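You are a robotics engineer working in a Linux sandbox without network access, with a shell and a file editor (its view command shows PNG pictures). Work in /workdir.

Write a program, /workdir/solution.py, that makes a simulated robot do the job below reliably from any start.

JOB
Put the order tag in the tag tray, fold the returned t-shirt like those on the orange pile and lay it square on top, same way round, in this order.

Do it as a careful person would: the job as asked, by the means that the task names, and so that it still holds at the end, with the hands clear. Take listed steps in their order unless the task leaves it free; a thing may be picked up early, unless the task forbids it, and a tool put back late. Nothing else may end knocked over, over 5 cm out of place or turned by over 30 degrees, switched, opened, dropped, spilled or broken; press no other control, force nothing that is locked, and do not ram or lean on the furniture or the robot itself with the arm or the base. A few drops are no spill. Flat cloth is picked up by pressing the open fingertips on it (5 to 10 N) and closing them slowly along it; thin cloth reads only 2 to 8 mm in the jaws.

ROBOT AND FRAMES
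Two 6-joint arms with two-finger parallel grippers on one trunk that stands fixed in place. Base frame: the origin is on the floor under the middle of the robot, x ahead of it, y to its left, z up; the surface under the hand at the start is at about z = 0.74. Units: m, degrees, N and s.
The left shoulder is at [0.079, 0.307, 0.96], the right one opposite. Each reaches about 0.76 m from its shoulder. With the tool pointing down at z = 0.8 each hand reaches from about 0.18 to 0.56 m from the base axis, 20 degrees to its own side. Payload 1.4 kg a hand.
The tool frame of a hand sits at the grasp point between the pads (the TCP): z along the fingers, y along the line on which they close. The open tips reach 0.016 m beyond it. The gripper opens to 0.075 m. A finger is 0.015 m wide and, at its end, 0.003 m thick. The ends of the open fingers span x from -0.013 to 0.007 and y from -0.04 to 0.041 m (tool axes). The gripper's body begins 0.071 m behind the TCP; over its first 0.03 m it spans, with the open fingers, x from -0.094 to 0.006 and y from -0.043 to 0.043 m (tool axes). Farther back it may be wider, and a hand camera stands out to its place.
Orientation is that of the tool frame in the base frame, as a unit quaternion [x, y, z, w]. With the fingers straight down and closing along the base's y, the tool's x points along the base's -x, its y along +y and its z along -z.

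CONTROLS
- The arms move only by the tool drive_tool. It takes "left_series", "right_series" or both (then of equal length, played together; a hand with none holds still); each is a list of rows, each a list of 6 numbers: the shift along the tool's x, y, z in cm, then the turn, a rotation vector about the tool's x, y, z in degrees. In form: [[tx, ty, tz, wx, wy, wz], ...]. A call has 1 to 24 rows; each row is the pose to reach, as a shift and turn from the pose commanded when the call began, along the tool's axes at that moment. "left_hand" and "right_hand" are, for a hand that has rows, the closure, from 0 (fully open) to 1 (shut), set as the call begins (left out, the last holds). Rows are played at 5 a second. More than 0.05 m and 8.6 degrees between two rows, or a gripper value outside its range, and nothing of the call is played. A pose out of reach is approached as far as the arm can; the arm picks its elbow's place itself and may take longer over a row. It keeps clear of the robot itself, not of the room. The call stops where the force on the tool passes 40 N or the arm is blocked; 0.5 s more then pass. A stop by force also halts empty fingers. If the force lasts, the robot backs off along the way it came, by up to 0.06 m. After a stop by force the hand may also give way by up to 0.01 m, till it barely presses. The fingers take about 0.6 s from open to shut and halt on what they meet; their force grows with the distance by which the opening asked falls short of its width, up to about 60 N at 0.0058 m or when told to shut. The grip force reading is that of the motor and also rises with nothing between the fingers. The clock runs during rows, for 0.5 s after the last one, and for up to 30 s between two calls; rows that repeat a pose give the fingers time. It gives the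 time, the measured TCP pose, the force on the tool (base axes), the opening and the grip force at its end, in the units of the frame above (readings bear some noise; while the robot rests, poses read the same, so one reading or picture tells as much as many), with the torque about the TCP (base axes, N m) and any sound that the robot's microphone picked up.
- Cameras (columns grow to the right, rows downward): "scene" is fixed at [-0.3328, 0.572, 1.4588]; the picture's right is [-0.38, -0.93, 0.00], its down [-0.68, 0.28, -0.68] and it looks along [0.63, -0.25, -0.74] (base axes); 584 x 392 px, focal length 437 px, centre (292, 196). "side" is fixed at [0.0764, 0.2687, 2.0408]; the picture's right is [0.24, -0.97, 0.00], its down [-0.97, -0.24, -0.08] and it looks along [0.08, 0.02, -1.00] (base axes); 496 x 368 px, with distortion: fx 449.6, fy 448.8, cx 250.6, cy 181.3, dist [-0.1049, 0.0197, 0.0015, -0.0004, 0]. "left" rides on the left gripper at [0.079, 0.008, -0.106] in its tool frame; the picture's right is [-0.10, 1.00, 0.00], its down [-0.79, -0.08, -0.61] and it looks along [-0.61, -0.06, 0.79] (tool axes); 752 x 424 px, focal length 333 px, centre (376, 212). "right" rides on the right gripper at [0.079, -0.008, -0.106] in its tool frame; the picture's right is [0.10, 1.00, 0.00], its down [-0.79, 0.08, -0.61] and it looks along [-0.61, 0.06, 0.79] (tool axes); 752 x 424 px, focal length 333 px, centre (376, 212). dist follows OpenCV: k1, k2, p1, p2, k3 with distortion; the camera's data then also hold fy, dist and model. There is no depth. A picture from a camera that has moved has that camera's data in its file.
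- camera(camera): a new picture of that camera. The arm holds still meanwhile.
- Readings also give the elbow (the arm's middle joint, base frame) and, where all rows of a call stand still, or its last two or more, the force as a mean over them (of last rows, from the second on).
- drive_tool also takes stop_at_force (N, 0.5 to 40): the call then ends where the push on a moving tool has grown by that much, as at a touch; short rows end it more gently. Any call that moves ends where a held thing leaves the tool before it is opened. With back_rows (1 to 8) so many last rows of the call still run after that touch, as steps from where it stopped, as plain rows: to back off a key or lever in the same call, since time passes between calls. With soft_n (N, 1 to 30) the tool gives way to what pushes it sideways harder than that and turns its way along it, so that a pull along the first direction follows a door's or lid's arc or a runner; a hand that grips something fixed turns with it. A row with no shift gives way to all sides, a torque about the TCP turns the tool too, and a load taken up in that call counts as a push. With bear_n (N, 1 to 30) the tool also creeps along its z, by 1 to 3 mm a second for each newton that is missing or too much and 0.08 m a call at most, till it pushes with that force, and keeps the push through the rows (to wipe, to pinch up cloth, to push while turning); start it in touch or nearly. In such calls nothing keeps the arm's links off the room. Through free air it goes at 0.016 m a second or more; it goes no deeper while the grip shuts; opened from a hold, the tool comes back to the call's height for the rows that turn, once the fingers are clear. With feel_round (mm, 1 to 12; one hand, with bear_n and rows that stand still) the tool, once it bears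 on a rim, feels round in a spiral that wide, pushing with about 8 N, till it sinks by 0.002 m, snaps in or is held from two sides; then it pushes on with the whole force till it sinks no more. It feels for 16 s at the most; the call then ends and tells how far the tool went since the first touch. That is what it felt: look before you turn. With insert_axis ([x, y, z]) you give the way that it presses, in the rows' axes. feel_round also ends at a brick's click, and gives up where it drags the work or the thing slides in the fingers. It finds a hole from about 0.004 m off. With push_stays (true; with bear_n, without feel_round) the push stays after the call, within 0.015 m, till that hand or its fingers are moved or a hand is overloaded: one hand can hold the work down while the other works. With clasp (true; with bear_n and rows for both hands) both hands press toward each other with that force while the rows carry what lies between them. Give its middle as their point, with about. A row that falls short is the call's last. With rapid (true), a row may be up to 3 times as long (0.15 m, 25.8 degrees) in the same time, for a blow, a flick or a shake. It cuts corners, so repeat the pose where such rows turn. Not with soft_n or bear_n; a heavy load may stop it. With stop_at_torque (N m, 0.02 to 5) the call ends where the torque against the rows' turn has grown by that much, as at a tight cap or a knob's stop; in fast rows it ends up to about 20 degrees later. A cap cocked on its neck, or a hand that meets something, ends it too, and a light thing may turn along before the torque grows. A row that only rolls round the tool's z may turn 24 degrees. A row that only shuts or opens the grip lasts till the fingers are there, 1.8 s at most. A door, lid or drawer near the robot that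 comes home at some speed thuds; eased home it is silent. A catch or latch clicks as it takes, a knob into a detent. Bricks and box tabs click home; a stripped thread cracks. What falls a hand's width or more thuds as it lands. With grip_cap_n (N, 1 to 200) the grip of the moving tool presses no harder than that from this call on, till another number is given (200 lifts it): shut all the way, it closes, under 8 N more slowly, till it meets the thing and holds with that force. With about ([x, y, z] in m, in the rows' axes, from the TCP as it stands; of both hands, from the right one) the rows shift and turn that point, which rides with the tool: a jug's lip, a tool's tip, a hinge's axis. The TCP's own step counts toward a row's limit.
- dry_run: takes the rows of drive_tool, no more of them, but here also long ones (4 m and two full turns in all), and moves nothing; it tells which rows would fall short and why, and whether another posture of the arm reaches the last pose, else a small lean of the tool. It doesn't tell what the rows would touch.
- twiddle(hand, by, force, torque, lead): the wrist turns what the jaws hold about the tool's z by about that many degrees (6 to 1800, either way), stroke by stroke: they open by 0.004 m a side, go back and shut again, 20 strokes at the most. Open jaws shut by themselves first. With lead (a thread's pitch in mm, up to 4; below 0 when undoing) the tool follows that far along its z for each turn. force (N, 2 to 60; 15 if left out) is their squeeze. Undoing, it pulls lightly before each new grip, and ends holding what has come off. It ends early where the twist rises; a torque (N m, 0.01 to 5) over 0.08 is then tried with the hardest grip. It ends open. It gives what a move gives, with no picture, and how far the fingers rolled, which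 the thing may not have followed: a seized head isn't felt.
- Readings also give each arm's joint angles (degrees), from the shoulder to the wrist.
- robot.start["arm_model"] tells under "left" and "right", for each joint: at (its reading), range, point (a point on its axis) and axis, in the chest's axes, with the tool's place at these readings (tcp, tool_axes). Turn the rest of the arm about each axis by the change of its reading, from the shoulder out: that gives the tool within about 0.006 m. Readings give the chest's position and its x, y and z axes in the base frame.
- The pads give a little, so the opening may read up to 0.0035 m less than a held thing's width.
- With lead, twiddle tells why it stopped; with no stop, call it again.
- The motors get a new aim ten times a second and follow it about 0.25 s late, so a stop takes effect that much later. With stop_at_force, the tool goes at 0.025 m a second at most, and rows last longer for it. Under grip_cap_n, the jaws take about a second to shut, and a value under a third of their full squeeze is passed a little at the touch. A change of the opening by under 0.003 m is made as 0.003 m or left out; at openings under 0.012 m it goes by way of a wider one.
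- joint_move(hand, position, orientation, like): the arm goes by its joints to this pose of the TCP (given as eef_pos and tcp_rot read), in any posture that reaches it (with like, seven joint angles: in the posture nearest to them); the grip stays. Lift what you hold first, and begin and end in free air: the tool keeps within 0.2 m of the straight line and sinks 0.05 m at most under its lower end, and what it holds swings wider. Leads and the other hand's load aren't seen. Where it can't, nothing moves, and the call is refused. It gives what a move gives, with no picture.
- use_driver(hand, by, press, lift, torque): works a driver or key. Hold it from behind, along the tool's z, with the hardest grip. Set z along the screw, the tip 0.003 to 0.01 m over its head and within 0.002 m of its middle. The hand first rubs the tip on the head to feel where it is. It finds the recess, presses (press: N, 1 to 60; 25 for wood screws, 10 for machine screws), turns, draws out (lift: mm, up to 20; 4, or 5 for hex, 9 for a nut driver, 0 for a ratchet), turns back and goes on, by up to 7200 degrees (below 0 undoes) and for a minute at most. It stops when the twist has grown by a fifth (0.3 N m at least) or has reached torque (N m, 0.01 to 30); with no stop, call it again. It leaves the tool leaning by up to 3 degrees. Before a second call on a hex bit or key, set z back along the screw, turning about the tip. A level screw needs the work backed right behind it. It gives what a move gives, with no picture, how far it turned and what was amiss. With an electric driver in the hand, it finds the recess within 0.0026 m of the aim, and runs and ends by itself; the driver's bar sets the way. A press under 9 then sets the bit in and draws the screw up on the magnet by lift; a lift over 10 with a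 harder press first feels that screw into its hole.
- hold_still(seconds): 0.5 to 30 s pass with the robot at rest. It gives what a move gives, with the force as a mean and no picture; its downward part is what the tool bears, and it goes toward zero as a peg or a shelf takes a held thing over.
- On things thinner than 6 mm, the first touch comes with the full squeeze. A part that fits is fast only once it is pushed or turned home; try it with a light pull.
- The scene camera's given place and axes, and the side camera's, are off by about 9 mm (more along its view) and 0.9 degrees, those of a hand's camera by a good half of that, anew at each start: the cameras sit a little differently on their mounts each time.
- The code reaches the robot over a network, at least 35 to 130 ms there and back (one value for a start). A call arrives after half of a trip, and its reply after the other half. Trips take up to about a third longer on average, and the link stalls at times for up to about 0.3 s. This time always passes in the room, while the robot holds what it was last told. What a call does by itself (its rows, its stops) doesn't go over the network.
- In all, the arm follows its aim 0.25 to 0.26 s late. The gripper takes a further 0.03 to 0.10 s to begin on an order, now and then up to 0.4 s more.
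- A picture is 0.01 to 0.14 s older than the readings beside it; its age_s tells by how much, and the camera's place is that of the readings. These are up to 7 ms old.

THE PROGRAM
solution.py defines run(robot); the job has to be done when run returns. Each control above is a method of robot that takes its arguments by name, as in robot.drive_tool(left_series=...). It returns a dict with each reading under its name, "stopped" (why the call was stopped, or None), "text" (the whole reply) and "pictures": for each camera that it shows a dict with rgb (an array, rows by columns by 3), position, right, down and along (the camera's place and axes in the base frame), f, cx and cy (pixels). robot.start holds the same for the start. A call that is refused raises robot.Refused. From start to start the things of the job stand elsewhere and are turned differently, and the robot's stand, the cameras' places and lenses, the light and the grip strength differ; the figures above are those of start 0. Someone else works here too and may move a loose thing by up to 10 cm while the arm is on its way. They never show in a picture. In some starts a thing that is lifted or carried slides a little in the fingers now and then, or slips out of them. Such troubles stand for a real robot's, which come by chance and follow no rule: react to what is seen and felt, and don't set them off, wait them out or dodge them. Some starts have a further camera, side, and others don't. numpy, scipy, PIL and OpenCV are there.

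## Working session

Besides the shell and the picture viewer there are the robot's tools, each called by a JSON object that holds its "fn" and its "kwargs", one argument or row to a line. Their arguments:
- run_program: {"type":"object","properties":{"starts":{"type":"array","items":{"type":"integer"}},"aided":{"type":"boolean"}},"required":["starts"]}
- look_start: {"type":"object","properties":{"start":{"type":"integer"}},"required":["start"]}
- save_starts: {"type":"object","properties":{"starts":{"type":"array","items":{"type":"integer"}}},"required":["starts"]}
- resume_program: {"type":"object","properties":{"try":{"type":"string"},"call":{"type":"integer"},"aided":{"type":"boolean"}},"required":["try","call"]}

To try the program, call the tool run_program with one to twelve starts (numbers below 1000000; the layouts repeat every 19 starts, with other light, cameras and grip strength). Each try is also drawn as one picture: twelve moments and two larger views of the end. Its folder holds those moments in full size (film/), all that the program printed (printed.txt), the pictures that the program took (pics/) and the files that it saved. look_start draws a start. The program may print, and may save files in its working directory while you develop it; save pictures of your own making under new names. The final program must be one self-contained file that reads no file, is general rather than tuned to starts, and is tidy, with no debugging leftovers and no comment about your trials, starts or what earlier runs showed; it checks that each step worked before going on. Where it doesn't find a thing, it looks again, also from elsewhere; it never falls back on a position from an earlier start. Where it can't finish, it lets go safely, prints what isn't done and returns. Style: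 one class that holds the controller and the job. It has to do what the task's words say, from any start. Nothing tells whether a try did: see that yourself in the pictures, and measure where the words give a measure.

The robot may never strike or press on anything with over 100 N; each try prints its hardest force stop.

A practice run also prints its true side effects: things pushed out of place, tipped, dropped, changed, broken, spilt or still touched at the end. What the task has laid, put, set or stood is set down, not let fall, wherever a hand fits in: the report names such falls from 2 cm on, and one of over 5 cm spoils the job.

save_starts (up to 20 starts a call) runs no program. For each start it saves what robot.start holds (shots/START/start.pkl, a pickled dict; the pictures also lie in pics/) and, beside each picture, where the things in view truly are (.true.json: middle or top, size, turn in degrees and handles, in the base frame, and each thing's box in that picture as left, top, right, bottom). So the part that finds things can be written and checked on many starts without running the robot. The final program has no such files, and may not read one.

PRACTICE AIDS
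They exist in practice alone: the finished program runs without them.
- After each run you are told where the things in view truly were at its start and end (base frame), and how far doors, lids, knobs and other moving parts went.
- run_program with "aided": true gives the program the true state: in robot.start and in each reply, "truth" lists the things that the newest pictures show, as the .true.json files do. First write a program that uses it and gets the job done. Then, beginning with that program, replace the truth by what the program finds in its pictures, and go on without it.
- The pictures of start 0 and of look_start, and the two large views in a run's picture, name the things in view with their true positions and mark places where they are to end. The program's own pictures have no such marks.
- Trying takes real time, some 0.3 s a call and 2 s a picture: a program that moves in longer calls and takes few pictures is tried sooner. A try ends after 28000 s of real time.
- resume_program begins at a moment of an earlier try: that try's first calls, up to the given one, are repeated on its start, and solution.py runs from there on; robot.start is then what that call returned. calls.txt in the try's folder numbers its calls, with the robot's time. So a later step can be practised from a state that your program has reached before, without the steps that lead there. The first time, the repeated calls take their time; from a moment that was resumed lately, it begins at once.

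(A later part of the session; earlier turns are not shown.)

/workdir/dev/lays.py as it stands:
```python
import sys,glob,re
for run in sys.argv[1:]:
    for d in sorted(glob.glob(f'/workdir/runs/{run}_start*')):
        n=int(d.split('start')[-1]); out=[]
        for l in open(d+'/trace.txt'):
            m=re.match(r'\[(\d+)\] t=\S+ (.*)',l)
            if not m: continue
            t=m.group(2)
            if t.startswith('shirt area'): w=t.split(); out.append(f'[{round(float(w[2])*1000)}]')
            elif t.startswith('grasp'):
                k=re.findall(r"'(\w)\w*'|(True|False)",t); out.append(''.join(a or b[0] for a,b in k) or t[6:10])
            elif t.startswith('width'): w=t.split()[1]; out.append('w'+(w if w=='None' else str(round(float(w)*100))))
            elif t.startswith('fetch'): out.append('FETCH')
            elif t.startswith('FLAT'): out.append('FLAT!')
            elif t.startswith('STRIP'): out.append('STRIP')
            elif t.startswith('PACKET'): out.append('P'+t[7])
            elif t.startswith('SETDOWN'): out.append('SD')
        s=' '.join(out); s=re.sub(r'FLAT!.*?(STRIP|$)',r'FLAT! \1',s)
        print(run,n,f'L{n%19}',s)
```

View /workdir/tmp/m.png

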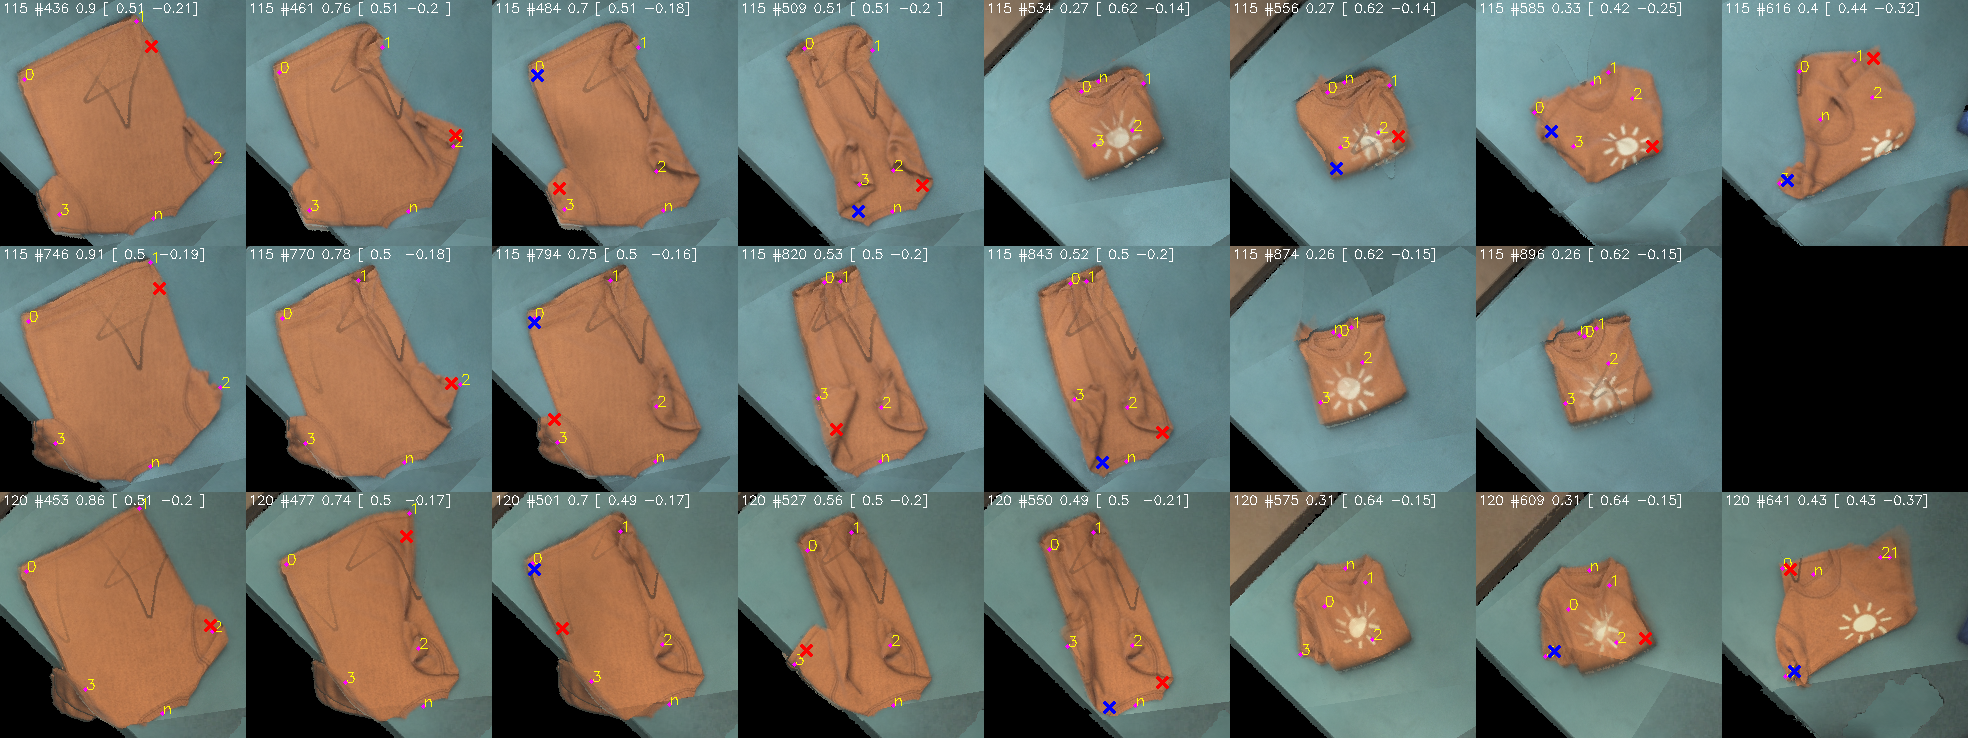

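{"fn": "run_program", "kwargs": {
  "starts": [122,124,126,128,129,130,131,132,133,134,139,140],
  "aided": true
}}

```text
start 122: the program ran to its end; ended at 1502 s after 1021 calls; force stops 1, the hardest at 53 N; side effects: rn pile was pushed out of place; picture: runs/051_start122/film.png
truly, at the start (base frame, m): order tag middle [0.288, 0.207, 0.749], turned -154.0 degrees; tray top [0.456, 0.311, 0.744], turned -175.0 degrees; returned t-shirt middle [0.469, 0.04, 0.762], its own corners (two of the hem, then the upper outer ends) [[0.422, 0.011, 0.743], [0.472, 0.046, 0.742], [0.509, -0.017, 0.741], [0.411, 0.149, 0.742]], the middle of its top edge [0.51, 0.08, 0.742], 22% lying open; tag tray middle [0.456, 0.311, 0.757], turned -175.0 degrees; folded orange t-shirt middle [0.457, -0.298, 0.792], turned -120.0 degrees; folded orange t-shirt middle [0.454, -0.301, 0.771], turned -119.0 degrees; folded orange t-shirt middle [0.462, -0.299, 0.75], turned -122.0 degrees
truly, at the end (base frame, m): order tag middle [0.466, 0.335, 0.753], turned -87.0 degrees; tray top [0.461, 0.334, 0.744], turned -174.0 degrees; returned t-shirt middle [0.406, -0.206, 0.749], its own corners (two of the hem, then the upper outer ends) [[0.613, -0.282, 0.743], [0.45, -0.454, 0.745], [0.47, -0.165, 0.764], [0.473, -0.042, 0.76]], the middle of its top edge [0.326, -0.127, 0.749], 55% lying open; tag tray middle [0.461, 0.334, 0.757], turned -174.0 degrees

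start 124: the program ran to its end; ended at 1089 s after 695 calls; force stops 4, the hardest at 40 N; side effects: none; picture: runs/051_start124/film.png
truly, at the start (base frame, m): order tag middle [0.348, 0.186, 0.749], turned 33.0 degrees; tray top [0.52, 0.34, 0.744], turned -90.0 degrees; returned t-shirt middle [0.501, 0.033, 0.762], its own corners (two of the hem, then the upper outer ends) [[0.448, 0.017, 0.743], [0.506, 0.038, 0.742], [0.524, -0.033, 0.741], [0.475, 0.153, 0.742]], the middle of its top edge [0.552, 0.06, 0.742], 22% lying open; tag tray middle [0.52, 0.34, 0.757], turned -90.0 degrees; folded orange t-shirt middle [0.549, -0.314, 0.792], turned -64.0 degrees
truly, at the end (base frame, m): order tag middle [0.528, 0.342, 0.753], turned 95.0 degrees; tray top [0.521, 0.341, 0.744], turned -90.0 degrees; returned t-shirt middle [0.528, -0.305, 0.815], its own corners (two of the hem, then the upper outer ends) [[0.603, -0.195, 0.813], [0.644, -0.255, 0.815], [0.557, -0.363, 0.811], [0.439, -0.281, 0.812]], the middle of its top edge [0.61, -0.268, 0.818], 29% lying open; tag tray middle [0.521, 0.341, 0.757], turned -90.0 degrees; folded orange t-shirt middle [0.543, -0.302, 0.792], turned -58.0 degrees

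start 126: the program ran to its end; ended at 1732 s after 1151 calls; force stops 1, the hardest at 43 N; side effects: rn tray was pushed out of place; rn pile was pushed out of place; rn pile was pushed out of place; picture: runs/051_start126/film.png
truly, at the start (base frame, m): order tag middle [0.342, 0.293, 0.749], turned 46.0 degrees; tray top [0.52, 0.24, 0.744], turned -90.0 degrees; returned t-shirt middle [0.477, -0.071, 0.762], its own corners (two of the hem, then the upper outer ends) [[0.43, -0.1, 0.743], [0.48, -0.064, 0.742], [0.518, -0.128, 0.741], [0.418, 0.037, 0.742]], the middle of its top edge [0.518, -0.03, 0.742], 22% lying open; tag tray middle [0.52, 0.24, 0.757], turned -90.0 degrees
truly, at the end (base frame, m): order tag middle [0.523, 0.411, 0.753], turned 85.0 degrees; tray top [0.518, 0.411, 0.744], turned -90.0 degrees; returned t-shirt middle [0.451, -0.01, 0.749], its own corners (two of the hem, then the upper outer ends) [[0.661, 0.045, 0.761], [0.66, -0.041, 0.76], [0.339, -0.08, 0.755], [0.367, -0.032, 0.764]], the middle of its top edge [0.261, -0.009, 0.743], 48% lying open; tag tray middle [0.518, 0.411, 0.757], turned -90.0 degrees; ear plug box middle [0.38, 0.773, 0.783], turned -88.0 degrees

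start 128: the program ran to its end; ended at 848 s after 589 calls; force stops 0; side effects: none; picture: runs/051_start128/film.png
truly, at the start (base frame, m): order tag middle [0.307, 0.264, 0.749], turned -46.0 degrees; tray top [0.52, 0.24, 0.744], turned -90.0 degrees; returned t-shirt middle [0.52, -0.15, 0.762], its own corners (two of the hem, then the upper outer ends) [[0.465, -0.158, 0.743], [0.525, -0.146, 0.742], [0.533, -0.219, 0.741], [0.51, -0.027, 0.741]], the middle of its top edge [0.574, -0.13, 0.742], 22% lying open; tag tray middle [0.52, 0.24, 0.757], turned -90.0 degrees
truly, at the end (base frame, m): order tag middle [0.526, 0.241, 0.753], turned -96.0 degrees; tray top [0.526, 0.24, 0.744], turned -90.0 degrees; returned t-shirt middle [0.41, -0.461, 0.816], its own corners (two of the hem, then the upper outer ends) [[0.498, -0.369, 0.822], [0.532, -0.478, 0.824], [0.391, -0.509, 0.807], [0.366, -0.447, 0.812]], the middle of its top edge [0.498, -0.431, 0.808], 28% lying open; folded orange t-shirt middle [0.421, -0.453, 0.792], turned -68.0 degrees; folded orange t-shirt middle [0.429, -0.468, 0.771], turned -66.0 degrees; folded orange t-shirt middle [0.428, -0.467, 0.75], turned -66.0 degrees

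start 129: the program ran to its end; ended at 885 s after 600 calls; force stops 0; side effects: none; picture: runs/051_start129/film.png
truly, at the start (base frame, m): order tag middle [0.422, 0.035, 0.749], turned 90.0 degrees; tray top [0.47, 0.19, 0.744], turned -90.0 degrees; returned t-shirt middle [0.434, -0.149, 0.762], its own corners (two of the hem, then the upper outer ends) [[0.396, -0.189, 0.743], [0.436, -0.142, 0.742], [0.487, -0.195, 0.741], [0.352, -0.058, 0.742]], the middle of its top edge [0.464, -0.1, 0.742], 22% lying open; tag tray middle [0.47, 0.19, 0.757], turned -90.0 degrees
truly, at the end (base frame, m): order tag middle [0.474, 0.189, 0.753], turned 77.0 degrees; tray top [0.474, 0.189, 0.744], turned -90.0 degrees; returned t-shirt middle [0.414, -0.6, 0.816], its own corners (two of the hem, then the upper outer ends) [[0.524, -0.615, 0.812], [0.508, -0.674, 0.815], [0.419, -0.584, 0.809], [0.379, -0.527, 0.811]], the middle of its top edge [0.506, -0.634, 0.817], 27% lying open; folded orange t-shirt middle [0.422, -0.608, 0.792], turned -110.0 degrees; folded orange t-shirt middle [0.424, -0.623, 0.771], turned -110.0 degrees; folded orange t-shirt middle [0.424, -0.623, 0.75], turned -110.0 degrees

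start 130: the program ran to its end; ended at 934 s after 615 calls; force stops 1, the hardest at 40 N; side effects: none; picture: runs/051_start130/film.png
truly, at the start (base frame, m): order tag middle [0.368, 0.208, 0.749], turned 31.0 degrees; tray top [0.52, 0.24, 0.744], turned -90.0 degrees; returned t-shirt middle [0.528, -0.106, 0.762], its own corners (two of the hem, then the upper outer ends) [[0.482, -0.136, 0.743], [0.531, -0.099, 0.742], [0.57, -0.162, 0.741], [0.468, 0.001, 0.742]], the middle of its top edge [0.568, -0.064, 0.742], 22% lying open; tag tray middle [0.52, 0.24, 0.757], turned -90.0 degrees; folded orange t-shirt middle [0.461, -0.491, 0.792], turned -69.0 degrees; folded orange t-shirt middle [0.467, -0.498, 0.771], turned -68.0 degrees
truly, at the end (base frame, m): order tag middle [0.533, 0.243, 0.753], turned 83.0 degrees; tray top [0.526, 0.245, 0.744], turned -90.0 degrees; returned t-shirt middle [0.443, -0.477, 0.816], its own corners (two of the hem, then the upper outer ends) [[0.541, -0.404, 0.815], [0.534, -0.442, 0.809], [0.434, -0.492, 0.82], [0.403, -0.438, 0.814]], the middle of its top edge [0.534, -0.455, 0.825], 27% lying open; folded orange t-shirt middle [0.456, -0.475, 0.792], turned -70.0 degrees; folded orange t-shirt middle [0.465, -0.483, 0.771], turned -69.0 degrees; folded orange t-shirt middle [0.461, -0.471, 0.75], turned -69.0 degrees

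start 131: the program ran to its end; ended at 794 s after 538 calls; force stops 0; side effects: none; picture: runs/051_start131/film.png
truly, at the start (base frame, m): order tag middle [0.266, 0.247, 0.749], turned 110.0 degrees; tray top [0.399, 0.319, 0.744], turned -87.0 degrees; returned t-shirt middle [0.462, -0.024, 0.762], its own corners (two of the hem, then the upper outer ends) [[0.416, -0.055, 0.743], [0.464, -0.017, 0.742], [0.505, -0.079, 0.741], [0.398, 0.082, 0.742]], the middle of its top edge [0.5, 0.019, 0.742], 22% lying open; tag tray middle [0.399, 0.319, 0.757], turned -87.0 degrees
truly, at the end (base frame, m): order tag middle [0.401, 0.32, 0.753], turned 93.0 degrees; tray top [0.399, 0.32, 0.744], turned -87.0 degrees; returned t-shirt middle [0.482, -0.332, 0.817], its own corners (two of the hem, then the upper outer ends) [[0.582, -0.37, 0.814], [0.576, -0.396, 0.822], [0.438, -0.327, 0.815], [0.498, -0.267, 0.817]], the middle of its top edge [0.561, -0.384, 0.825], 25% lying open; tag tray middle [0.399, 0.32, 0.757], turned -87.0 degrees; folded orange t-shirt middle [0.498, -0.345, 0.792], turned -113.0 degrees; folded orange t-shirt middle [0.5, -0.357, 0.771], turned -113.0 degrees; folded orange t-shirt middle [0.489, -0.349, 0.75], turned -113.0 degrees

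start 132: the program ran to its end; ended at 1001 s after 678 calls; force stops 1, the hardest at 40 N; side effects: none; picture: runs/051_start132/film.png
truly, at the start (base frame, m): order tag middle [0.335, 0.177, 0.749], turned -40.0 degrees; tray top [0.514, 0.204, 0.744], turned -177.0 degrees; returned t-shirt middle [0.466, -0.232, 0.762], its own corners (two of the hem, then the upper outer ends) [[0.416, -0.257, 0.743], [0.47, -0.226, 0.742], [0.5, -0.293, 0.741], [0.419, -0.118, 0.742]], the middle of its top edge [0.511, -0.196, 0.742], 22% lying open; tag tray middle [0.514, 0.204, 0.757], turned -177.0 degrees
truly, at the end (base frame, m): order tag middle [0.519, 0.202, 0.753], turned -102.0 degrees; tray top [0.517, 0.204, 0.744], turned -177.0 degrees; returned t-shirt middle [0.56, -0.547, 0.817], its own corners (two of the hem, then the upper outer ends) [[0.626, -0.458, 0.81], [0.668, -0.523, 0.818], [0.559, -0.577, 0.816], [0.561, -0.501, 0.824]], the middle of its top edge [0.651, -0.512, 0.818], 25% lying open; folded orange t-shirt middle [0.575, -0.536, 0.792], turned -64.0 degrees

start 133: the program ran to its end; ended at 1321 s after 842 calls; force stops 0; side effects: none; picture: runs/051_start133/film.png
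truly, at the start (base frame, m): order tag middle [0.007, 0.515, 0.749], turned 1.0 degrees; tray top [0.163, 0.573, 0.744], turned -45.0 degrees; returned t-shirt middle [0.397, 0.339, 0.762], its own corners (two of the hem, then the upper outer ends) [[0.373, 0.289, 0.743], [0.397, 0.346, 0.742], [0.462, 0.311, 0.741], [0.291, 0.401, 0.742]], the middle of its top edge [0.411, 0.395, 0.742], 22% lying open; tag tray middle [0.163, 0.573, 0.757], turned -45.0 degrees; folded orange t-shirt middle [0.654, 0.029, 0.792], turned -69.0 degrees; folded orange t-shirt middle [0.657, 0.024, 0.771], turned -67.0 degrees; folded orange t-shirt middle [0.659, 0.033, 0.75], turned -70.0 degrees
truly, at the end (base frame, m): order tag middle [0.165, 0.581, 0.753], turned -22.0 degrees; tray top [0.163, 0.573, 0.744], turned -45.0 degrees; returned t-shirt middle [0.641, 0.032, 0.816], its own corners (two of the hem, then the upper outer ends) [[0.724, 0.106, 0.817], [0.758, 0.043, 0.813], [0.655, 0.054, 0.822], [0.609, 0.052, 0.812]], the middle of its top edge [0.731, 0.066, 0.811], 30% lying open; tag tray middle [0.163, 0.573, 0.757], turned -45.0 degrees

start 134: the program ran to its end; ended at 922 s after 653 calls; force stops 1, the hardest at 54 N; side effects: rn pile was pushed out of place; picture: runs/051_start134/film.png
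truly, at the start (base frame, m): order tag middle [0.455, -0.061, 0.749], turned 67.0 degrees; tray top [0.6, -0.139, 0.744], turned 154.0 degrees; returned t-shirt middle [0.317, -0.415, 0.762], its own corners (two of the hem, then the upper outer ends) [[0.265, -0.396, 0.743], [0.324, -0.414, 0.742], [0.297, -0.482, 0.741], [0.367, -0.303, 0.742]], the middle of its top edge [0.374, -0.423, 0.742], 22% lying open; folded orange t-shirt middle [0.177, -0.623, 0.792], turned -102.0 degrees; folded orange t-shirt middle [0.175, -0.633, 0.771], turned -101.0 degrees; folded orange t-shirt middle [0.182, -0.628, 0.75], turned -104.0 degrees
truly, at the end (base frame, m): order tag middle [0.585, -0.137, 0.753], turned 19.0 degrees; tray top [0.596, -0.134, 0.744], turned 155.0 degrees; returned t-shirt middle [0.231, -0.546, 0.816], its own corners (two of the hem, then the upper outer ends) [[0.222, -0.421, 0.823], [0.332, -0.51, 0.823], [0.219, -0.595, 0.807], [0.137, -0.51, 0.804]], the middle of its top edge [0.285, -0.5, 0.81], 28% lying open; folded orange t-shirt middle [0.256, -0.542, 0.792], turned -45.0 degrees; folded orange t-shirt middle [0.265, -0.545, 0.771], turned -44.0 degrees; folded orange t-shirt middle [0.263, -0.542, 0.75], turned -44.0 degrees
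Not done: put pile back (the pile is not back in its place).

start 139: the program ran to its end; ended at 1632 s after 1129 calls; force stops 1, the hardest at 47 N; side effects: rn tray was pushed out of place; rn pile was pushed out of place; picture: runs/051_start139/film.png
truly, at the start (base frame, m): order tag middle [0.358, -0.201, 0.749], turned -40.0 degrees; tray top [0.611, -0.144, 0.744], turned 47.0 degrees; returned t-shirt middle [0.305, -0.424, 0.762], its own corners (two of the hem, then the upper outer ends) [[0.251, -0.412, 0.743], [0.312, -0.421, 0.742], [0.294, -0.493, 0.741], [0.339, -0.305, 0.742]], the middle of its top edge [0.363, -0.423, 0.742], 22% lying open; tag tray middle [0.611, -0.144, 0.757], turned 47.0 degrees; folded orange t-shirt middle [0.092, -0.699, 0.792], turned -148.0 degrees
truly, at the end (base frame, m): order tag middle [0.4, -0.708, 0.753], turned -150.0 degrees; tray top [0.406, -0.707, 0.744], turned 62.0 degrees; returned t-shirt middle [0.558, -0.337, 0.759], its own corners (two of the hem, then the upper outer ends) [[0.506, -0.15, 0.744], [0.568, -0.2, 0.757], [0.607, -0.437, 0.759], [0.571, -0.254, 0.741]], the middle of its top edge [0.671, -0.422, 0.768], 29% lying open; folded orange t-shirt middle [0.09, -0.683, 0.792], turned -63.0 degrees; folded orange t-shirt middle [0.101, -0.701, 0.771], turned -64.0 degrees; folded orange t-shirt middle [0.103, -0.692, 0.75], turned -66.0 degrees; tag tray middle [0.406, -0.707, 0.757], turned 62.0 degrees

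start 140: the program ran to its end; ended at 1738 s after 1151 calls; force stops 0; side effects: rn pile was pushed out of place; picture: runs/051_start140/film.png
truly, at the start (base frame, m): order tag middle [0.062, 0.477, 0.749], turned 97.0 degrees; tray top [0.163, 0.573, 0.744], turned -45.0 degrees; returned t-shirt middle [0.438, 0.234, 0.762], its own corners (two of the hem, then the upper outer ends) [[0.426, 0.18, 0.743], [0.436, 0.241, 0.742], [0.507, 0.223, 0.741], [0.319, 0.268, 0.742]], the middle of its top edge [0.437, 0.292, 0.742], 22% lying open; tag tray middle [0.163, 0.573, 0.757], turned -45.0 degrees; folded orange t-shirt middle [0.661, 0.065, 0.792], turned -13.0 degrees; folded orange t-shirt middle [0.671, 0.064, 0.771], turned -11.0 degrees
truly, at the end (base frame, m): order tag middle [0.159, 0.537, 0.753], turned 58.0 degrees; tray top [0.164, 0.537, 0.744], turned -35.0 degrees; returned t-shirt middle [0.378, 0.255, 0.754], its own corners (two of the hem, then the upper outer ends) [[0.448, 0.467, 0.743], [0.499, 0.196, 0.752], [0.383, 0.186, 0.75], [0.472, 0.252, 0.76]], the middle of its top edge [0.382, 0.274, 0.764], 32% lying open; tag tray middle [0.164, 0.537, 0.757], turned -35.0 degrees
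```

```bash
cd /workdir && python dev/lays.py 051 && for s in 122 124 126 128 129 130 131 132 133 134 139 140; do echo "== $s"; grep -E "FLAT|STRIP|JUDGE|INSPECT|PACKET|FAILED|STOP|SHORT|SLID|Budget|end$" runs/051_start$s/trace.txt | cut -c1-210; done
```

```text
051 122 L8 [33] any w16 [60] any w47 [80] hhT w29 [119] ssF w36 [137] hhT w29 [142] FLAT! STRIP [40] PF SD [39] any w17 [49] any w36 [51] any w35 [59] any w50 [90] hhT w31 [124] shF w34 [130] shT w31 [132] hhT w25 [113] ssF w42 [144] hhT w28 [139] FLAT! STRIP [42] PT SD [42] any w37 [85]
051 124 L10 [32] any w22 [75] hhT w36 [130] hsF w34 [140] hhT w24 [115] hhF w31 [134] ssF w42 [122] hhT w29 [139] FLAT! STRIP [72] PF [40] PT
051 126 L12 [32] any w16 [61] any w47 [82] shF w48 [113] hhT w30 [142] FLAT! STRIP [42] PT SD [36] [36] any w38 [82] hhT w25 [100] hsF w34 [125] hhT w29 [112] ssF w36 [115] hhT w30 [131] FLAT! STRIP [40] PF SD [39] any w33 [42] any w37 [53] any w42 [71] hhT w34 [108] ssF w40 [109] hhT w30 [139] FLAT! 
051 128 L14 [34] any w26 [72] hhT w25 [143] ssF w40 [131] hhT w30 [148] FLAT! STRIP [40] PT
051 129 L15 [33] any w22 [71] hhF w27 [116] hhT w29 [142] FLAT! STRIP [38] PT
051 130 L16 [34] any w33 [79] shF w29 [122] ssF wNone SD [71] hhT w29 [123] ssF w39 [138] hhT w29 [143] FLAT! STRIP [39] PT
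051 131 L17 [33] any w26 [70] hhT w26 [132] ssF w39 [134] hhT w29 [143] FLAT! STRIP [36] PT
051 132 L18 [33] any w19 [70] ssF w35 [88] hhT w32 [132] hsF w35 [113] hhT w25 [117] ssF w42 [124] hhT w30 [145] FLAT! STRIP [36] PT
051 133 L0 [33] [33] None FETCH [47] any w43 [73] ssF w43 [75] hsT w35 [132] hsF w31 [129] hsT w33 [112] shF w28 [125] hhT w27 [105] ssF w44 [123] hhT w29 [142] FLAT! STRIP [42] PT
051 134 L1 [32] None FETCH [39] None FETCH [50] any w36 [90] hhT w32 [113] ssF w46 [108] hhT w31 [138] FLAT! STRIP [39] PT SD SD
051 139 L6 [30] None FETCH [44] any w40 [74] ssF w40 [77] shT w35 [134] shF w32 [112] any w44 [120] ssF w33 [98] ssF w46 [111] shT w33 [128] ssF w37 [104] ssF w41 [108] hhT w31 [131] FLAT! STRIP [42] PF SD [42] any w21 [66] hhF w30 [105] ssF w40 [104] hhT w30 [130] FLAT! STRIP [40] PT SD [41] [41]
051 140 L7 SD SD SD [33] [33] any w40 [99] shF w34 [132] shT w33 [141] hhT w29 [127] ssF w42 [140] hhT w31 [131] ssF w39 [137] hhT w30 [136] ssF w39 [127] hhT w30 [134] ssF w40 [126] hhT w29 [136] ssF w39 [145] hhT w30 [135] FLAT! STRIP [41] PF SD [41] [42] any w33 [40] any w35
== 122
[281] t=394/1121 FLAT [6.72000e-01 2.90000e-02 1.72423e+02]
[355] t=503/1388 STRIP
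[386] t=560/1541 PACKET False [ 0.58   0.052 -4.611  0.208  0.186] out 0.014 sun [-5.400e-02  2.000e-03  3.238e+00]
[386] t=560/1541 FAILED RuntimeError('the t-shirt is not folded neatly')
[733] t=1096/2973 FLAT [6.7100e-01 2.5000e-02 1.6964e+02]
[806] t=1201/3147 STRIP
[837] t=1263/3277 PACKET True [ 0.587  0.057 -4.706  0.213  0.195] out 0.008 sun [-0.076 -0.011  3.691]
[883] t=1311/3328 STOP stopped in row 3 (right hand): the force on the tool passed its limit at 53 N (the readings are from after the stop); the commanded pose is now the measured one
[883] t=1311/3328 SHORT right cmd [0.342 0.031 0.781] read [0.357 0.047 0.819] 1.847 [0.3, -0.4, 8.1]
[889] t=1320/3334 SLID True [ 8.000e-03 -4.000e-03 -5.902e+00]
[920] t=1362/3430 INSPECT False [-0.082 -0.016  1.901]
[920] t=1362/3430 JUDGE corners [[-101, -98], [109, -79], [112, 78], [-112, 92]] neck [59, -12] own [[92, 24], [89, -94], [-53, -47], [-26, -12]] z [9, 8, 9, 24, 6] top 0.039
[920] t=1362/3430 FAILED RuntimeError('the t-shirt does not lie square on the pile')
[1021] t=1501/3746 FAILED n.py", line 2196, in logged
    r=super().spread(*a); s.state('flat'); s.say('FLAT',r[1]); return r
    if s.nl>=BUDGET: raise Budget()
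<run_path>.Budget
    r=super().spread(*a); s.state('flat'); s.say('FLAT',r[1]); return r
    if s.nl>=BUDGET: raise Budget()
<run_path>.Budget
[1021] t=1501/3746 end
== 124
[343] t=541/1605 FLAT [6.60000e-01 1.40000e-02 1.81497e+02]
[398] t=631/1841 STRIP
[422] t=680/1929 PACKET False [ 0.453  0.022 -0.603  0.412  0.171] out 0.012 sun None
[447] t=730/2039 PACKET True [ 0.557  0.017 -2.496  0.206  0.189] out 0.005 sun [-0.059 -0.011  1.197]
[499] t=787/2106 STOP stopped in row 2 (right hand): the force on the tool passed its limit at 40 N (the readings are from after the stop); the commanded pose is now the measured one
[499] t=787/2106 SHORT right cmd [0.37  0.086 0.786] read [0.331 0.035 0.818] 13.977 [3.0, 3.5, 6.4]
[506] t=797/2114 SLID True [-2.0000e-03 -1.0000e-03  1.2461e+01]
[538] t=850/2231 INSPECT True [-0.069 -0.008  2.153]
[538] t=850/2231 JUDGE corners [[-99, 84], [-101, -75], [111, -81], [101, 112]] neck [74, -5] own [[106, 58], [110, -13], [-20, -58], [-77, 72]] z [11, 14, 9, 10, 17] top 0.044
[551] t=882/2263 STOP stopped in row 10 (left hand): the force on the tool passed its limit at 40 N (the readings are from after the stop); the commanded pose is now the measured one
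[551] t=882/2263 SHORT left cmd [0.286 0.039 0.762] read [0.277 0.104 0.767] 0.795 [-0.6, -0.2, -0.6]
[577] t=921/2310 STOP stopped in row 13 (left hand): the force on the tool passed its limit at 40 N (the readings are from after the stop); the commanded pose is now the measured one
[577] t=921/2310 SHORT left cmd [0.288 0.108 0.76 ] read [0.291 0.136 0.767] 1.149 [0.5, -0.6, 0.0]
[590] t=942/2331 STOP stopped in row 10 (left hand): the force on the tool passed its limit at 40 N (the readings are from after the stop); the commanded pose is now the measured one
[590] t=942/2331 SHORT left cmd [0.301 0.062 0.762] read [0.294 0.111 0.767] 1.219 [0.6, -0.5, -0.8]
[673] t=1062/2492 SLID True [-0.004  0.007  2.351]
[677] t=1066/2494 JUDGE corners [[-101, 83], [-103, -76], [111, -82], [100, 112]] neck [75, -7] own [[108, 59], [111, -14], [-20, -59], [-77, 73]] z [11, 13, 9, 10, 16] top 0.043
[695] t=1089/2510 end
== 126
[246] t=361/1042 FLAT [  0.661  -0.    180.839]
[297] t=442/1241 STRIP
[322] t=494/1358 PACKET True [0.563 0.01  2.649 0.214 0.193] out 0.007 sun [-0.066 -0.001  0.52 ]
[340] t=514/1382 SHORT right cmd [ 0.47  -0.38   0.774] read [ 0.536 -0.422  0.8  ] 19.173 [4.1, -7.4, 23.8]
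[342] t=516/1385 SHORT right cmd [ 0.536 -0.422  0.88 ] read [ 0.492 -0.396  0.852] 18.659 [-2.8, 0.1, 0.3]
[399] t=578/1462 SLID True [-0.007  0.     2.618]
[431] t=626/1594 INSPECT False [-8.000e-02 -3.000e-03 -3.651e+00]
[431] t=626/1594 JUDGE corners [[-101, 84], [-116, -81], [98, -89], [110, 67]] neck [65, -7] own [[102, 33], [86, -40], [-61, -34], [-55, 50]] z [20, 26, 14, 9, 7] top 0.037
[431] t=626/1594 FAILED RuntimeError('the t-shirt does not lie square on the pile')
[522] t=740/1830 STOP stopped in row 3 (right hand): the force on the tool passed its limit at 43 N (the readings are from after the stop); the commanded pose is now the measured one
[522] t=740/1830 SHORT right cmd [ 0.493 -0.373  0.779] read [ 0.49  -0.371  0.815] 6.54 [-5.1, 0.9, 2.5]
[577] t=830/1904 SLID True [-0.009  0.     1.587]
[784] t=1168/2772 FLAT [ 6.6200e-01 -1.0000e-03  1.8267e+02]
[859] t=1279/2953 STRIP
[890] t=1330/3045 PACKET False [0.559 0.001 0.945 0.215 0.186] out 0.005 sun [-0.074 -0.034 16.097]
[890] t=1330/3045 FAILED RuntimeError('the t-shirt is not folded neatly')
[1106] t=1652/3917 FLAT [ 6.6500e-01 -1.0000e-03  1.8034e+02]
[1151] t=1732/4063 FAILED e "solution.py", line 964, in watch
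    if s.n>CALLS: raise Budget()
<run_path>.Budget
    r=super().fold_sides(*a); s.state('strip'); s.say('STRIP'); return r
    if s.n>CALLS: raise Budget()
<run_path>.Budget
[1151] t=1732/4063 end
== 128
[240] t=340/994 FLAT [6.60000e-01 2.00000e-03 1.81624e+02]
[242] t=347/998 SHORT left cmd [ 0.375 -0.203  0.818] read [ 0.398 -0.16   0.835] 5.21 [0.6, 0.5, 0.2]
[244] t=349/999 SHORT left cmd [ 0.399 -0.158  0.905] read [ 0.399 -0.16   0.841] 0.257 [0.8, -1.6, -1.0]
[244] t=349/999 SHORT right cmd [ 0.642 -0.133  0.874] read [ 0.642 -0.131  0.835] 1.295 [4.3, 1.5, -0.2]
[332] t=479/1285 STRIP
[357] t=530/1405 PACKET True [5.690e-01 1.000e-03 4.277e+00 2.110e-01 1.880e-01] out 0.009 sun [-6.200e-02 -3.000e-03 -5.687e+00]
[440] t=628/1498 SLID True [0.008 0.007 1.408]
[472] t=676/1621 INSPECT True [-0.061 -0.001 -0.004]
[472] t=676/1621 JUDGE corners [[-106, 84], [-96, -82], [106, -65], [109, 82]] neck [80, -6] own [[103, 52], [93, -62], [-48, -37], [-49, 30]] z [19, 22, 5, 10, 6] top 0.041
[567] t=819/1809 SLID True [-4.00e-03  3.00e-03 -3.66e+00]
[571] t=823/1811 JUDGE corners [[-107, 80], [-97, -86], [106, -69], [108, 79]] neck [80, -8] own [[103, 49], [94, -65], [-49, -41], [-49, 26]] z [20, 22, 5, 10, 6] top 0.041
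[589] t=848/1830 end
== 129
[207] t=298/731 FLAT [6.61000e-01 4.00000e-03 1.80504e+02]
[285] t=425/1085 STRIP
[310] t=479/1212 PACKET True [ 0.57   0.018 -0.142  0.207  0.183] out 0.009 sun [-0.049 -0.01  -0.523]
[378] t=556/1305 SLID True [-6.000e-03  2.000e-03 -8.911e+00]
[409] t=605/1422 INSPECT True [-0.055 -0.007  4.795]
[409] t=605/1422 JUDGE corners [[-95, -77], [97, -95], [102, 83], [-106, 81]] neck [87, 7] own [[97, 30], [104, -29], [-11, 23], [-68, 62]] z [10, 14, 7, 9, 15] top 0.042
[578] t=856/1760 SLID True [0.015 0.012 2.158]
[582] t=859/1763 JUDGE corners [[-96, -79], [96, -98], [103, 81], [-107, 80]] neck [88, 4] own [[98, 28], [103, -33], [-11, 22], [-68, 61]] z [10, 13, 7, 9, 15] top 0.041
[600] t=885/1781 end
== 130
[164] t=239/616 SHORT right cmd [ 0.29  -0.124  0.759] read [ 0.325 -0.106  0.758] 9.154 [7.0, 2.3, 17.9]
[188] t=275/729 SHORT right cmd [ 0.444 -0.174  1.277] read [ 0.467 -0.167  1.246] 7.885 [1.5, 1.2, -0.3]
[305] t=458/1390 FLAT [ 6.57000e-01 -5.00000e-03  1.79113e+02]
[359] t=543/1574 STRIP
[384] t=595/1705 PACKET True [ 0.56  -0.002 -1.468  0.21   0.183] out 0.003 sun [-0.055 -0.01  -0.729]
[441] t=659/1779 SLID True [-8.000e-03 -1.000e-03  6.699e+00]
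[472] t=715/1911 INSPECT True [-0.068 -0.    -1.345]
[472] t=715/1911 JUDGE corners [[-103, 81], [-90, -80], [113, -49], [99, 97]] neck [79, -3] own [[103, 39], [83, 9], [-27, -5], [-37, 56]] z [13, 7, 18, 12, 24] top 0.042
[498] t=766/1971 STOP stopped in row 10 (left hand): the force on the tool passed its limit at 40 N (the readings are from after the stop); the commanded pose is now the measured one
[498] t=766/1971 SHORT left cmd [ 0.304 -0.05   0.769] read [0.3   0.014 0.778] 1.749 [0.7, -0.4, -0.1]
[593] t=904/2120 SLID True [ 2.0e-03  7.0e-03 -4.3e+00]
[597] t=908/2122 JUDGE corners [[-104, 78], [-92, -84], [114, -53], [99, 94]] neck [80, -8] own [[104, 38], [85, 4], [-26, -8], [-37, 53]] z [13, 7, 18, 12, 23] top 0.041
[615] t=934/2140 end
== 131
[242] t=353/981 FLAT [ 6.59000e-01 -1.00000e-03  1.79726e+02]
[295] t=436/1192 STRIP
[320] t=489/1321 PACKET True [0.565 0.012 4.083 0.21  0.17 ] out 0.004 sun None
[376] t=550/1394 SLID True [-3.000e-03 -3.000e-03 -7.948e+00]
[407] t=598/1513 INSPECT True [-0.068 -0.009 -2.06 ]
[407] t=598/1513 JUDGE corners [[-100, -70], [107, -59], [92, 83], [-104, 83]] neck [73, -10] own [[86, 14], [92, -15], [-63, -6], [-31, 73]] z [10, 20, 13, 15, 24] top 0.043
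[516] t=767/1743 SLID True [-9.0e-03  2.0e-03 -2.5e+00]
[520] t=770/1746 JUDGE corners [[-103, -70], [106, -61], [94, 81], [-103, 84]] neck [73, -11] own [[87, 10], [92, -16], [-62, -7], [-30, 72]] z [12, 20, 13, 15, 23] top 0.042
[538] t=794/1762 end
== 132
[134] t=173/256 STOP stopped in row 2 (left hand): the held thing left the tool; the commanded pose is now the measured one
[134] t=173/256 SHORT left cmd [ 0.404 -0.133  0.785] read [ 0.402 -0.133  0.78 ] 0.579 [-0.6, -0.5, 0.3]
[358] t=534/1609 FLAT [ 7.16000e-01 -7.00000e-03  1.80665e+02]
[412] t=624/1839 STRIP
[442] t=684/1970 PACKET True [ 0.626 -0.006  0.54   0.205  0.171] out 0.013 sun [-4.500e-02 -3.000e-03 -9.129e+00]
[502] t=746/2045 STOP stopped in row 2 (right hand): the force on the tool passed its limit at 40 N (the readings are from after the stop); the commanded pose is now the measured one
[502] t=746/2045 SHORT right cmd [0.4   0.058 0.784] read [0.381 0.005 0.817] 12.424 [3.8, 3.0, 8.2]
[508] t=752/2050 SLID True [-6.000e-03  1.000e-03  2.371e+00]
[541] t=800/2144 INSPECT True [-6.000e-02 -6.000e-03 -8.542e+00]
[541] t=800/2144 JUDGE corners [[-106, 81], [-111, -77], [91, -73], [83, 81]] neck [80, -9] own [[80, 51], [89, -27], [-32, -27], [3, 40]] z [7, 16, 14, 22, 16] top 0.044
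[656] t=972/2356 SLID True [-1.000e-03  2.000e-03 -3.347e+00]
[660] t=975/2359 JUDGE corners [[-108, 78], [-114, -80], [90, -76], [83, 77]] neck [79, -12] own [[80, 48], [89, -29], [-32, -30], [3, 38]] z [8, 16, 14, 22, 16] top 0.044
[678] t=1001/2375 end
== 133
[168] t=232/339 SLID True [ 4.0000e-03 -3.0000e-03 -2.0968e+01]
[535] t=844/2267 FLAT [6.97000e-01 1.10000e-01 1.58465e+02]
[608] t=972/2508 STRIP
[639] t=1025/2611 PACKET True [  0.607   0.15  -18.515   0.208   0.2  ] out 0.009 sun [-0.057  0.    -1.365]
[702] t=1102/2695 SLID True [0.005 0.009 2.269]
[733] t=1148/2771 INSPECT True [-0.067 -0.005 -3.603]
[733] t=1148/2771 JUDGE corners [[-105, -95], [99, -99], [107, 75], [-100, 92]] neck [80, -13] own [[93, 25], [93, -46], [8, 10], [-35, 30]] z [15, 11, 20, 10, 9] top 0.041
[836] t=1314/2954 SLID True [0.005 0.004 3.439]
[840] t=1318/2957 JUDGE corners [[-106, -96], [99, -102], [107, 73], [-100, 90]] neck [80, -15] own [[92, 24], [94, -48], [7, 9], [-35, 28]] z [15, 11, 20, 10, 9] top 0.04
[842] t=1321/2958 end
== 134
[311] t=457/1437 FLAT [ 6.74000e-01 -1.03000e-01  2.05883e+02]
[410] t=598/1747 STRIP
[441] t=650/1883 PACKET True [ 0.586 -0.144 26.767  0.203  0.196] out 0.004 sun [-0.067 -0.017 -3.993]
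[493] t=704/1955 SLID True [-1.100e-02  5.000e-03 -5.533e+00]
[521] t=740/2053 INSPECT True [-0.073 -0.005  1.266]
[521] t=740/2053 JUDGE corners [[-104, 94], [-96, -83], [125, -41], [101, 111]] neck [63, 14] own [[65, 116], [86, -28], [-56, -8], [-61, 106]] z [15, 28, 5, 1, 16] top 0.043
[598] t=848/2212 SLID False [8.60000e-02 8.90000e-02 2.37485e+02]
[602] t=852/2215 JUDGE corners [[98, 115], [-105, 95], [-96, -83], [127, -40]] neck [64, 16] own [[66, 117], [88, -27], [-55, -8], [-62, 107]] z [13, 27, 5, 1, 16] top 0.043
[602] t=852/2215 FAILED RuntimeError('the pile is not back in its place')
[610] t=868/2239 SHORT right cmd [ 0.272 -0.5    0.769] read [ 0.262 -0.519  0.809] 13.236 [6.1, 13.5, 31.4]
[611] t=870/2249 STOP stopped in row 5 (right hand): the force on the tool passed its limit at 54 N (the readings are from after the stop); the commanded pose is now the measured one
[611] t=870/2249 SHORT right cmd [ 0.195 -0.582  0.77 ] read [ 0.257 -0.522  0.815] 13.579 [0.1, -0.9, 3.1]
[628] t=886/2267 SLID False [8.40000e-02 8.50000e-02 2.40121e+02]
[632] t=890/2270 JUDGE corners [[99, 106], [-107, 95], [-105, -86], [116, -45]] neck [50, 9] own [[62, 110], [76, -31], [-64, -11], [-62, 107]] z [21, 21, 5, 2, 8] top 0.046
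[632] t=890/2270 FAILED RuntimeError('the pile is not back in its place')
[653] t=922/2291 end
== 139
[500] t=772/2384 FLAT [ 6.81000e-01 -1.05000e-01  2.06612e+02]
[596] t=900/2627 STRIP
[621] t=951/2735 PACKET False [ 0.6   -0.151 24.548  0.2    0.217] out 0.008 sun [-5.800e-02 -5.000e-03 -5.852e+00]
[621] t=951/2735 FAILED RuntimeError('the t-shirt is not folded neatly')
[770] t=1172/3282 FLAT [ 6.83000e-01 -1.01000e-01  2.04434e+02]
[887] t=1345/3621 STRIP
[912] t=1390/3718 PACKET True [ 0.592 -0.157 21.291  0.21   0.195] out 0.009 sun [-0.067  0.004 -2.163]
[973] t=1449/3794 SLID True [-0.007  0.006 -1.288]
[1002] t=1485/3884 INSPECT False [-0.073  0.007  1.633]
[1002] t=1485/3884 JUDGE corners [[-103, 97], [-96, -99], [116, -95], [92, 89]] neck [64, 21] own [[97, 40], [122, -63], [-28, -29], [-59, 54]] z [19, 14, 11, 5, 15] top 0.051
[1002] t=1485/3884 FAILED RuntimeError('the t-shirt does not lie square on the pile')
[1083] t=1584/4033 STOP stopped in row 6 (right hand): the force on the tool passed its limit at 47 N (the readings are from after the stop); the commanded pose is now the measured one
[1083] t=1584/4033 SHORT right cmd [ 0.293 -0.456  0.786] read [ 0.287 -0.452  0.811] 5.85 [1.9, -1.2, 17.2]
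[1117] t=1619/4074 SLID True [-7.000e-03  6.000e-03  7.784e+00]
[1129] t=1632/4083 FAILED n.py", line 2196, in logged
    r=super().spread(*a); s.state('flat'); s.say('FLAT',r[1]); return r
    if s.nl>=BUDGET: raise Budget()
<run_path>.Budget
    r=super().spread(*a); s.state('flat'); s.say('FLAT',r[1]); return r
    if s.nl>=BUDGET: raise Budget()
<run_path>.Budget
[1129] t=1632/4083 end
== 140
[61] t=84/147 STOP stopped in row 3 (left hand): the force on the tool changed by as much as was asked; the commanded pose now lies on the row's line, as far along as the tool got
[61] t=84/147 SHORT left cmd [0.052 0.489 0.759] read [0.053 0.486 0.769] 0.748 [-0.1, 0.8, -0.7]
[75] t=98/156 STOP stopped in row 3 (left hand): the force on the tool changed by as much as was asked; the commanded pose now lies on the row's line, as far along as the tool got
[75] t=98/156 SHORT left cmd [0.054 0.487 0.759] read [0.056 0.483 0.771] 2.819 [-0.2, -0.2, 0.5]
[89] t=112/164 STOP stopped in row 3 (left hand): the force on the tool changed by as much as was asked; the commanded pose now lies on the row's line, as far along as the tool got
[89] t=112/164 SHORT left cmd [0.056 0.49  0.759] read [0.056 0.488 0.77 ] 0.688 [-0.4, -0.3, 0.7]
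[103] t=126/173 STOP stopped in row 3 (left hand): the force on the tool changed by as much as was asked; the commanded pose now lies on the row's line, as far along as the tool got
[103] t=126/173 SHORT left cmd [0.055 0.491 0.76 ] read [0.055 0.49  0.771] 0.524 [0.2, 0.6, -0.4]
[117] t=140/184 STOP stopped in row 3 (left hand): the force on the tool changed by as much as was asked; the commanded pose now lies on the row's line, as far along as the tool got
[117] t=140/184 SHORT left cmd [0.055 0.492 0.758] read [0.056 0.49  0.771] 0.659 [-0.4, 0.1, 0.2]
[131] t=154/194 STOP stopped in row 3 (left hand): the force on the tool changed by as much as was asked; the commanded pose now lies on the row's line, as far along as the tool got
[131] t=154/194 SHORT left cmd [0.053 0.486 0.761] read [0.054 0.484 0.772] 2.31 [0.2, -1.0, 0.1]
[145] t=167/203 STOP stopped in row 3 (left hand): the force on the tool changed by as much as was asked; the commanded pose now lies on the row's line, as far along as the tool got
[145] t=167/203 SHORT left cmd [0.052 0.485 0.759] read [0.053 0.483 0.77 ] 1.901 [0.1, -1.8, 0.8]
[147] t=169/204 FAILED RuntimeError('the tag is not in the tray')
[161] t=186/215 STOP stopped in row 3 (left hand): the force on the tool changed by as much as was asked; the commanded pose now lies on the row's line, as far along as the tool got
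[161] t=186/215 SHORT left cmd [0.051 0.489 0.758] read [0.051 0.488 0.769] 0.707 [0.1, -0.6, -0.2]
[175] t=200/227 STOP stopped in row 3 (left hand): the force on the tool changed by as much as was asked; the commanded pose now lies on the row's line, as far along as the tool got
[175] t=200/227 SHORT left cmd [0.055 0.489 0.759] read [0.056 0.485 0.77 ] 0.935 [0.5, 1.3, -1.0]
[189] t=214/238 STOP stopped in row 3 (left hand): the force on the tool changed by as much as was asked; the commanded pose now lies on the row's line, as far along as the tool got
[189] t=214/238 SHORT left cmd [0.049 0.483 0.759] read [0.05  0.483 0.769] 1.522 [-0.9, -1.3, 0.6]
[203] t=228/249 STOP stopped in row 3 (left hand): the force on the tool changed by as much as was asked; the commanded pose now lies on the row's line, as far along as the tool got
[203] t=228/249 SHORT left cmd [0.048 0.492 0.759] read [0.049 0.49  0.77 ] 0.836 [-1.0, 1.1, 0.4]
[217] t=242/260 STOP stopped in row 3 (left hand): the force on the tool changed by as much as was asked; the commanded pose now lies on the row's line, as far along as the tool got
[217] t=242/260 SHORT left cmd [0.054 0.497 0.759] read [0.056 0.495 0.773] 0.847 [-0.1, 1.0, -0.3]
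[231] t=256/272 STOP stopped in row 3 (left hand): the force on the tool changed by as much as was asked; the commanded pose now lies on the row's line, as far along as the tool got
[231] t=256/272 SHORT left cmd [0.054 0.499 0.759] read [0.054 0.495 0.774] 0.572 [-0.3, 1.8, -1.5]
[245] t=269/283 STOP stopped in row 3 (left hand): the force on the tool changed by as much as was asked; the commanded pose now lies on the row's line, as far along as the tool got
[245] t=269/283 SHORT left cmd [0.052 0.495 0.759] read [0.051 0.494 0.772] 0.623 [0.7, -0.6, -0.1]
[247] t=271/285 FAILED RuntimeError('the tag is not in the tray')
[261] t=287/297 STOP stopped in row 3 (left hand): the force on the tool changed by as much as was asked; the commanded pose now lies on the row's line, as far along as the tool got
[261] t=287/297 SHORT left cmd [0.052 0.488 0.759] read [0.053 0.486 0.77 ] 0.853 [-0.8, 0.1, 0.2]
[275] t=300/308 STOP stopped in row 3 (left hand): the force on the tool changed by as much as was asked; the commanded pose now lies on the row's line, as far along as the tool got
[275] t=300/308 SHORT left cmd [0.055 0.492 0.759] read [0.055 0.489 0.772] 0.763 [-0.8, 0.0, -0.4]
[289] t=314/321 STOP stopped in row 3 (left hand): the force on the tool changed by as much as was asked; the commanded pose now lies on the row's line, as far along as the tool got
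[289] t=314/321 SHORT left cmd [0.051 0.485 0.759] read [0.055 0.482 0.77 ] 2.72 [-0.3, -1.1, 1.2]
[303] t=328/333 STOP stopped in row 3 (left hand): the force on the tool changed by as much as was asked; the commanded pose now lies on the row's line, as far along as the tool got
[303] t=328/333 SHORT left cmd [0.049 0.499 0.757] read [0.051 0.495 0.773] 1.217 [0.1, 1.1, -1.2]
[317] t=342/347 STOP stopped in row 3 (left hand): the force on the tool changed by as much as was asked; the commanded pose now lies on the row's line, as far along as the tool got
[317] t=342/347 SHORT left cmd [0.056 0.479 0.76 ] read [0.06  0.474 0.772] 3.698 [-0.8, -0.4, 1.8]
[331] t=356/358 STOP stopped in row 3 (left hand): the force on the tool changed by as much as was asked; the commanded pose now lies on the row's line, as far along as the tool got
[331] t=356/358 SHORT left cmd [0.059 0.481 0.76 ] read [0.062 0.476 0.775] 4.524 [-0.2, -0.7, 1.1]
[345] t=370/370 STOP stopped in row 3 (left hand): the force on the tool changed by as much as was asked; the commanded pose now lies on the row's line, as far along as the tool got
[345] t=370/370 SHORT left cmd [0.049 0.479 0.758] read [0.051 0.479 0.773] 2.827 [-0.2, -0.4, 0.0]
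[347] t=372/372 FAILED RuntimeError('the tag is not in the tray')
[361] t=388/385 STOP stopped in row 3 (left hand): the force on the tool changed by as much as was asked; the commanded pose now lies on the row's line, as far along as the tool got
[361] t=388/385 SHORT left cmd [0.054 0.486 0.758] read [0.055 0.482 0.773] 0.729 [-0.1, 0.5, 0.0]
[375] t=403/397 STOP stopped in row 3 (left hand): the force on the tool changed by as much as was asked; the commanded pose now lies on the row's line, as far along as the tool got
[375] t=403/397 SHORT left cmd [0.055 0.486 0.76 ] read [0.055 0.483 0.774] 1.02 [0.0, 0.1, -1.1]
[389] t=417/409 STOP stopped in row 3 (left hand): the force on the tool changed by as much as was asked; the commanded pose now lies on the row's line, as far along as the tool got
[389] t=417/409 SHORT left cmd [0.059 0.479 0.759] read [0.061 0.474 0.774] 3.15 [-0.2, -1.0, 0.4]
[468] t=523/536 SLID False [ 0.271 -0.663 71.502]
[939] t=1329/2920 FLAT [6.46000e-01 1.42000e-01 1.58258e+02]
[1011] t=1453/3161 STRIP
[1043] t=1519/3325 PACKET False [  0.558   0.184 -17.714   0.217   0.198] out 0.012 sun [-7.4000e-02 -3.0000e-03  1.3014e+01]
[1043] t=1519/3325 FAILED RuntimeError('the t-shirt is not folded neatly')
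[1077] t=1590/3430 SLID False [ 0.31  -0.64  -2.899]
[1151] t=1738/3728 FAILED g * (1 + 2 * attempt), distance)))
    if s.n>CALLS: raise Budget()
<run_path>.Budget
    r=super().spread(*a); s.state('flat'); s.say('FLAT',r[1]); return r
    if s.n>CALLS: raise Budget()
<run_path>.Budget
[1151] t=1738/3728 end
```

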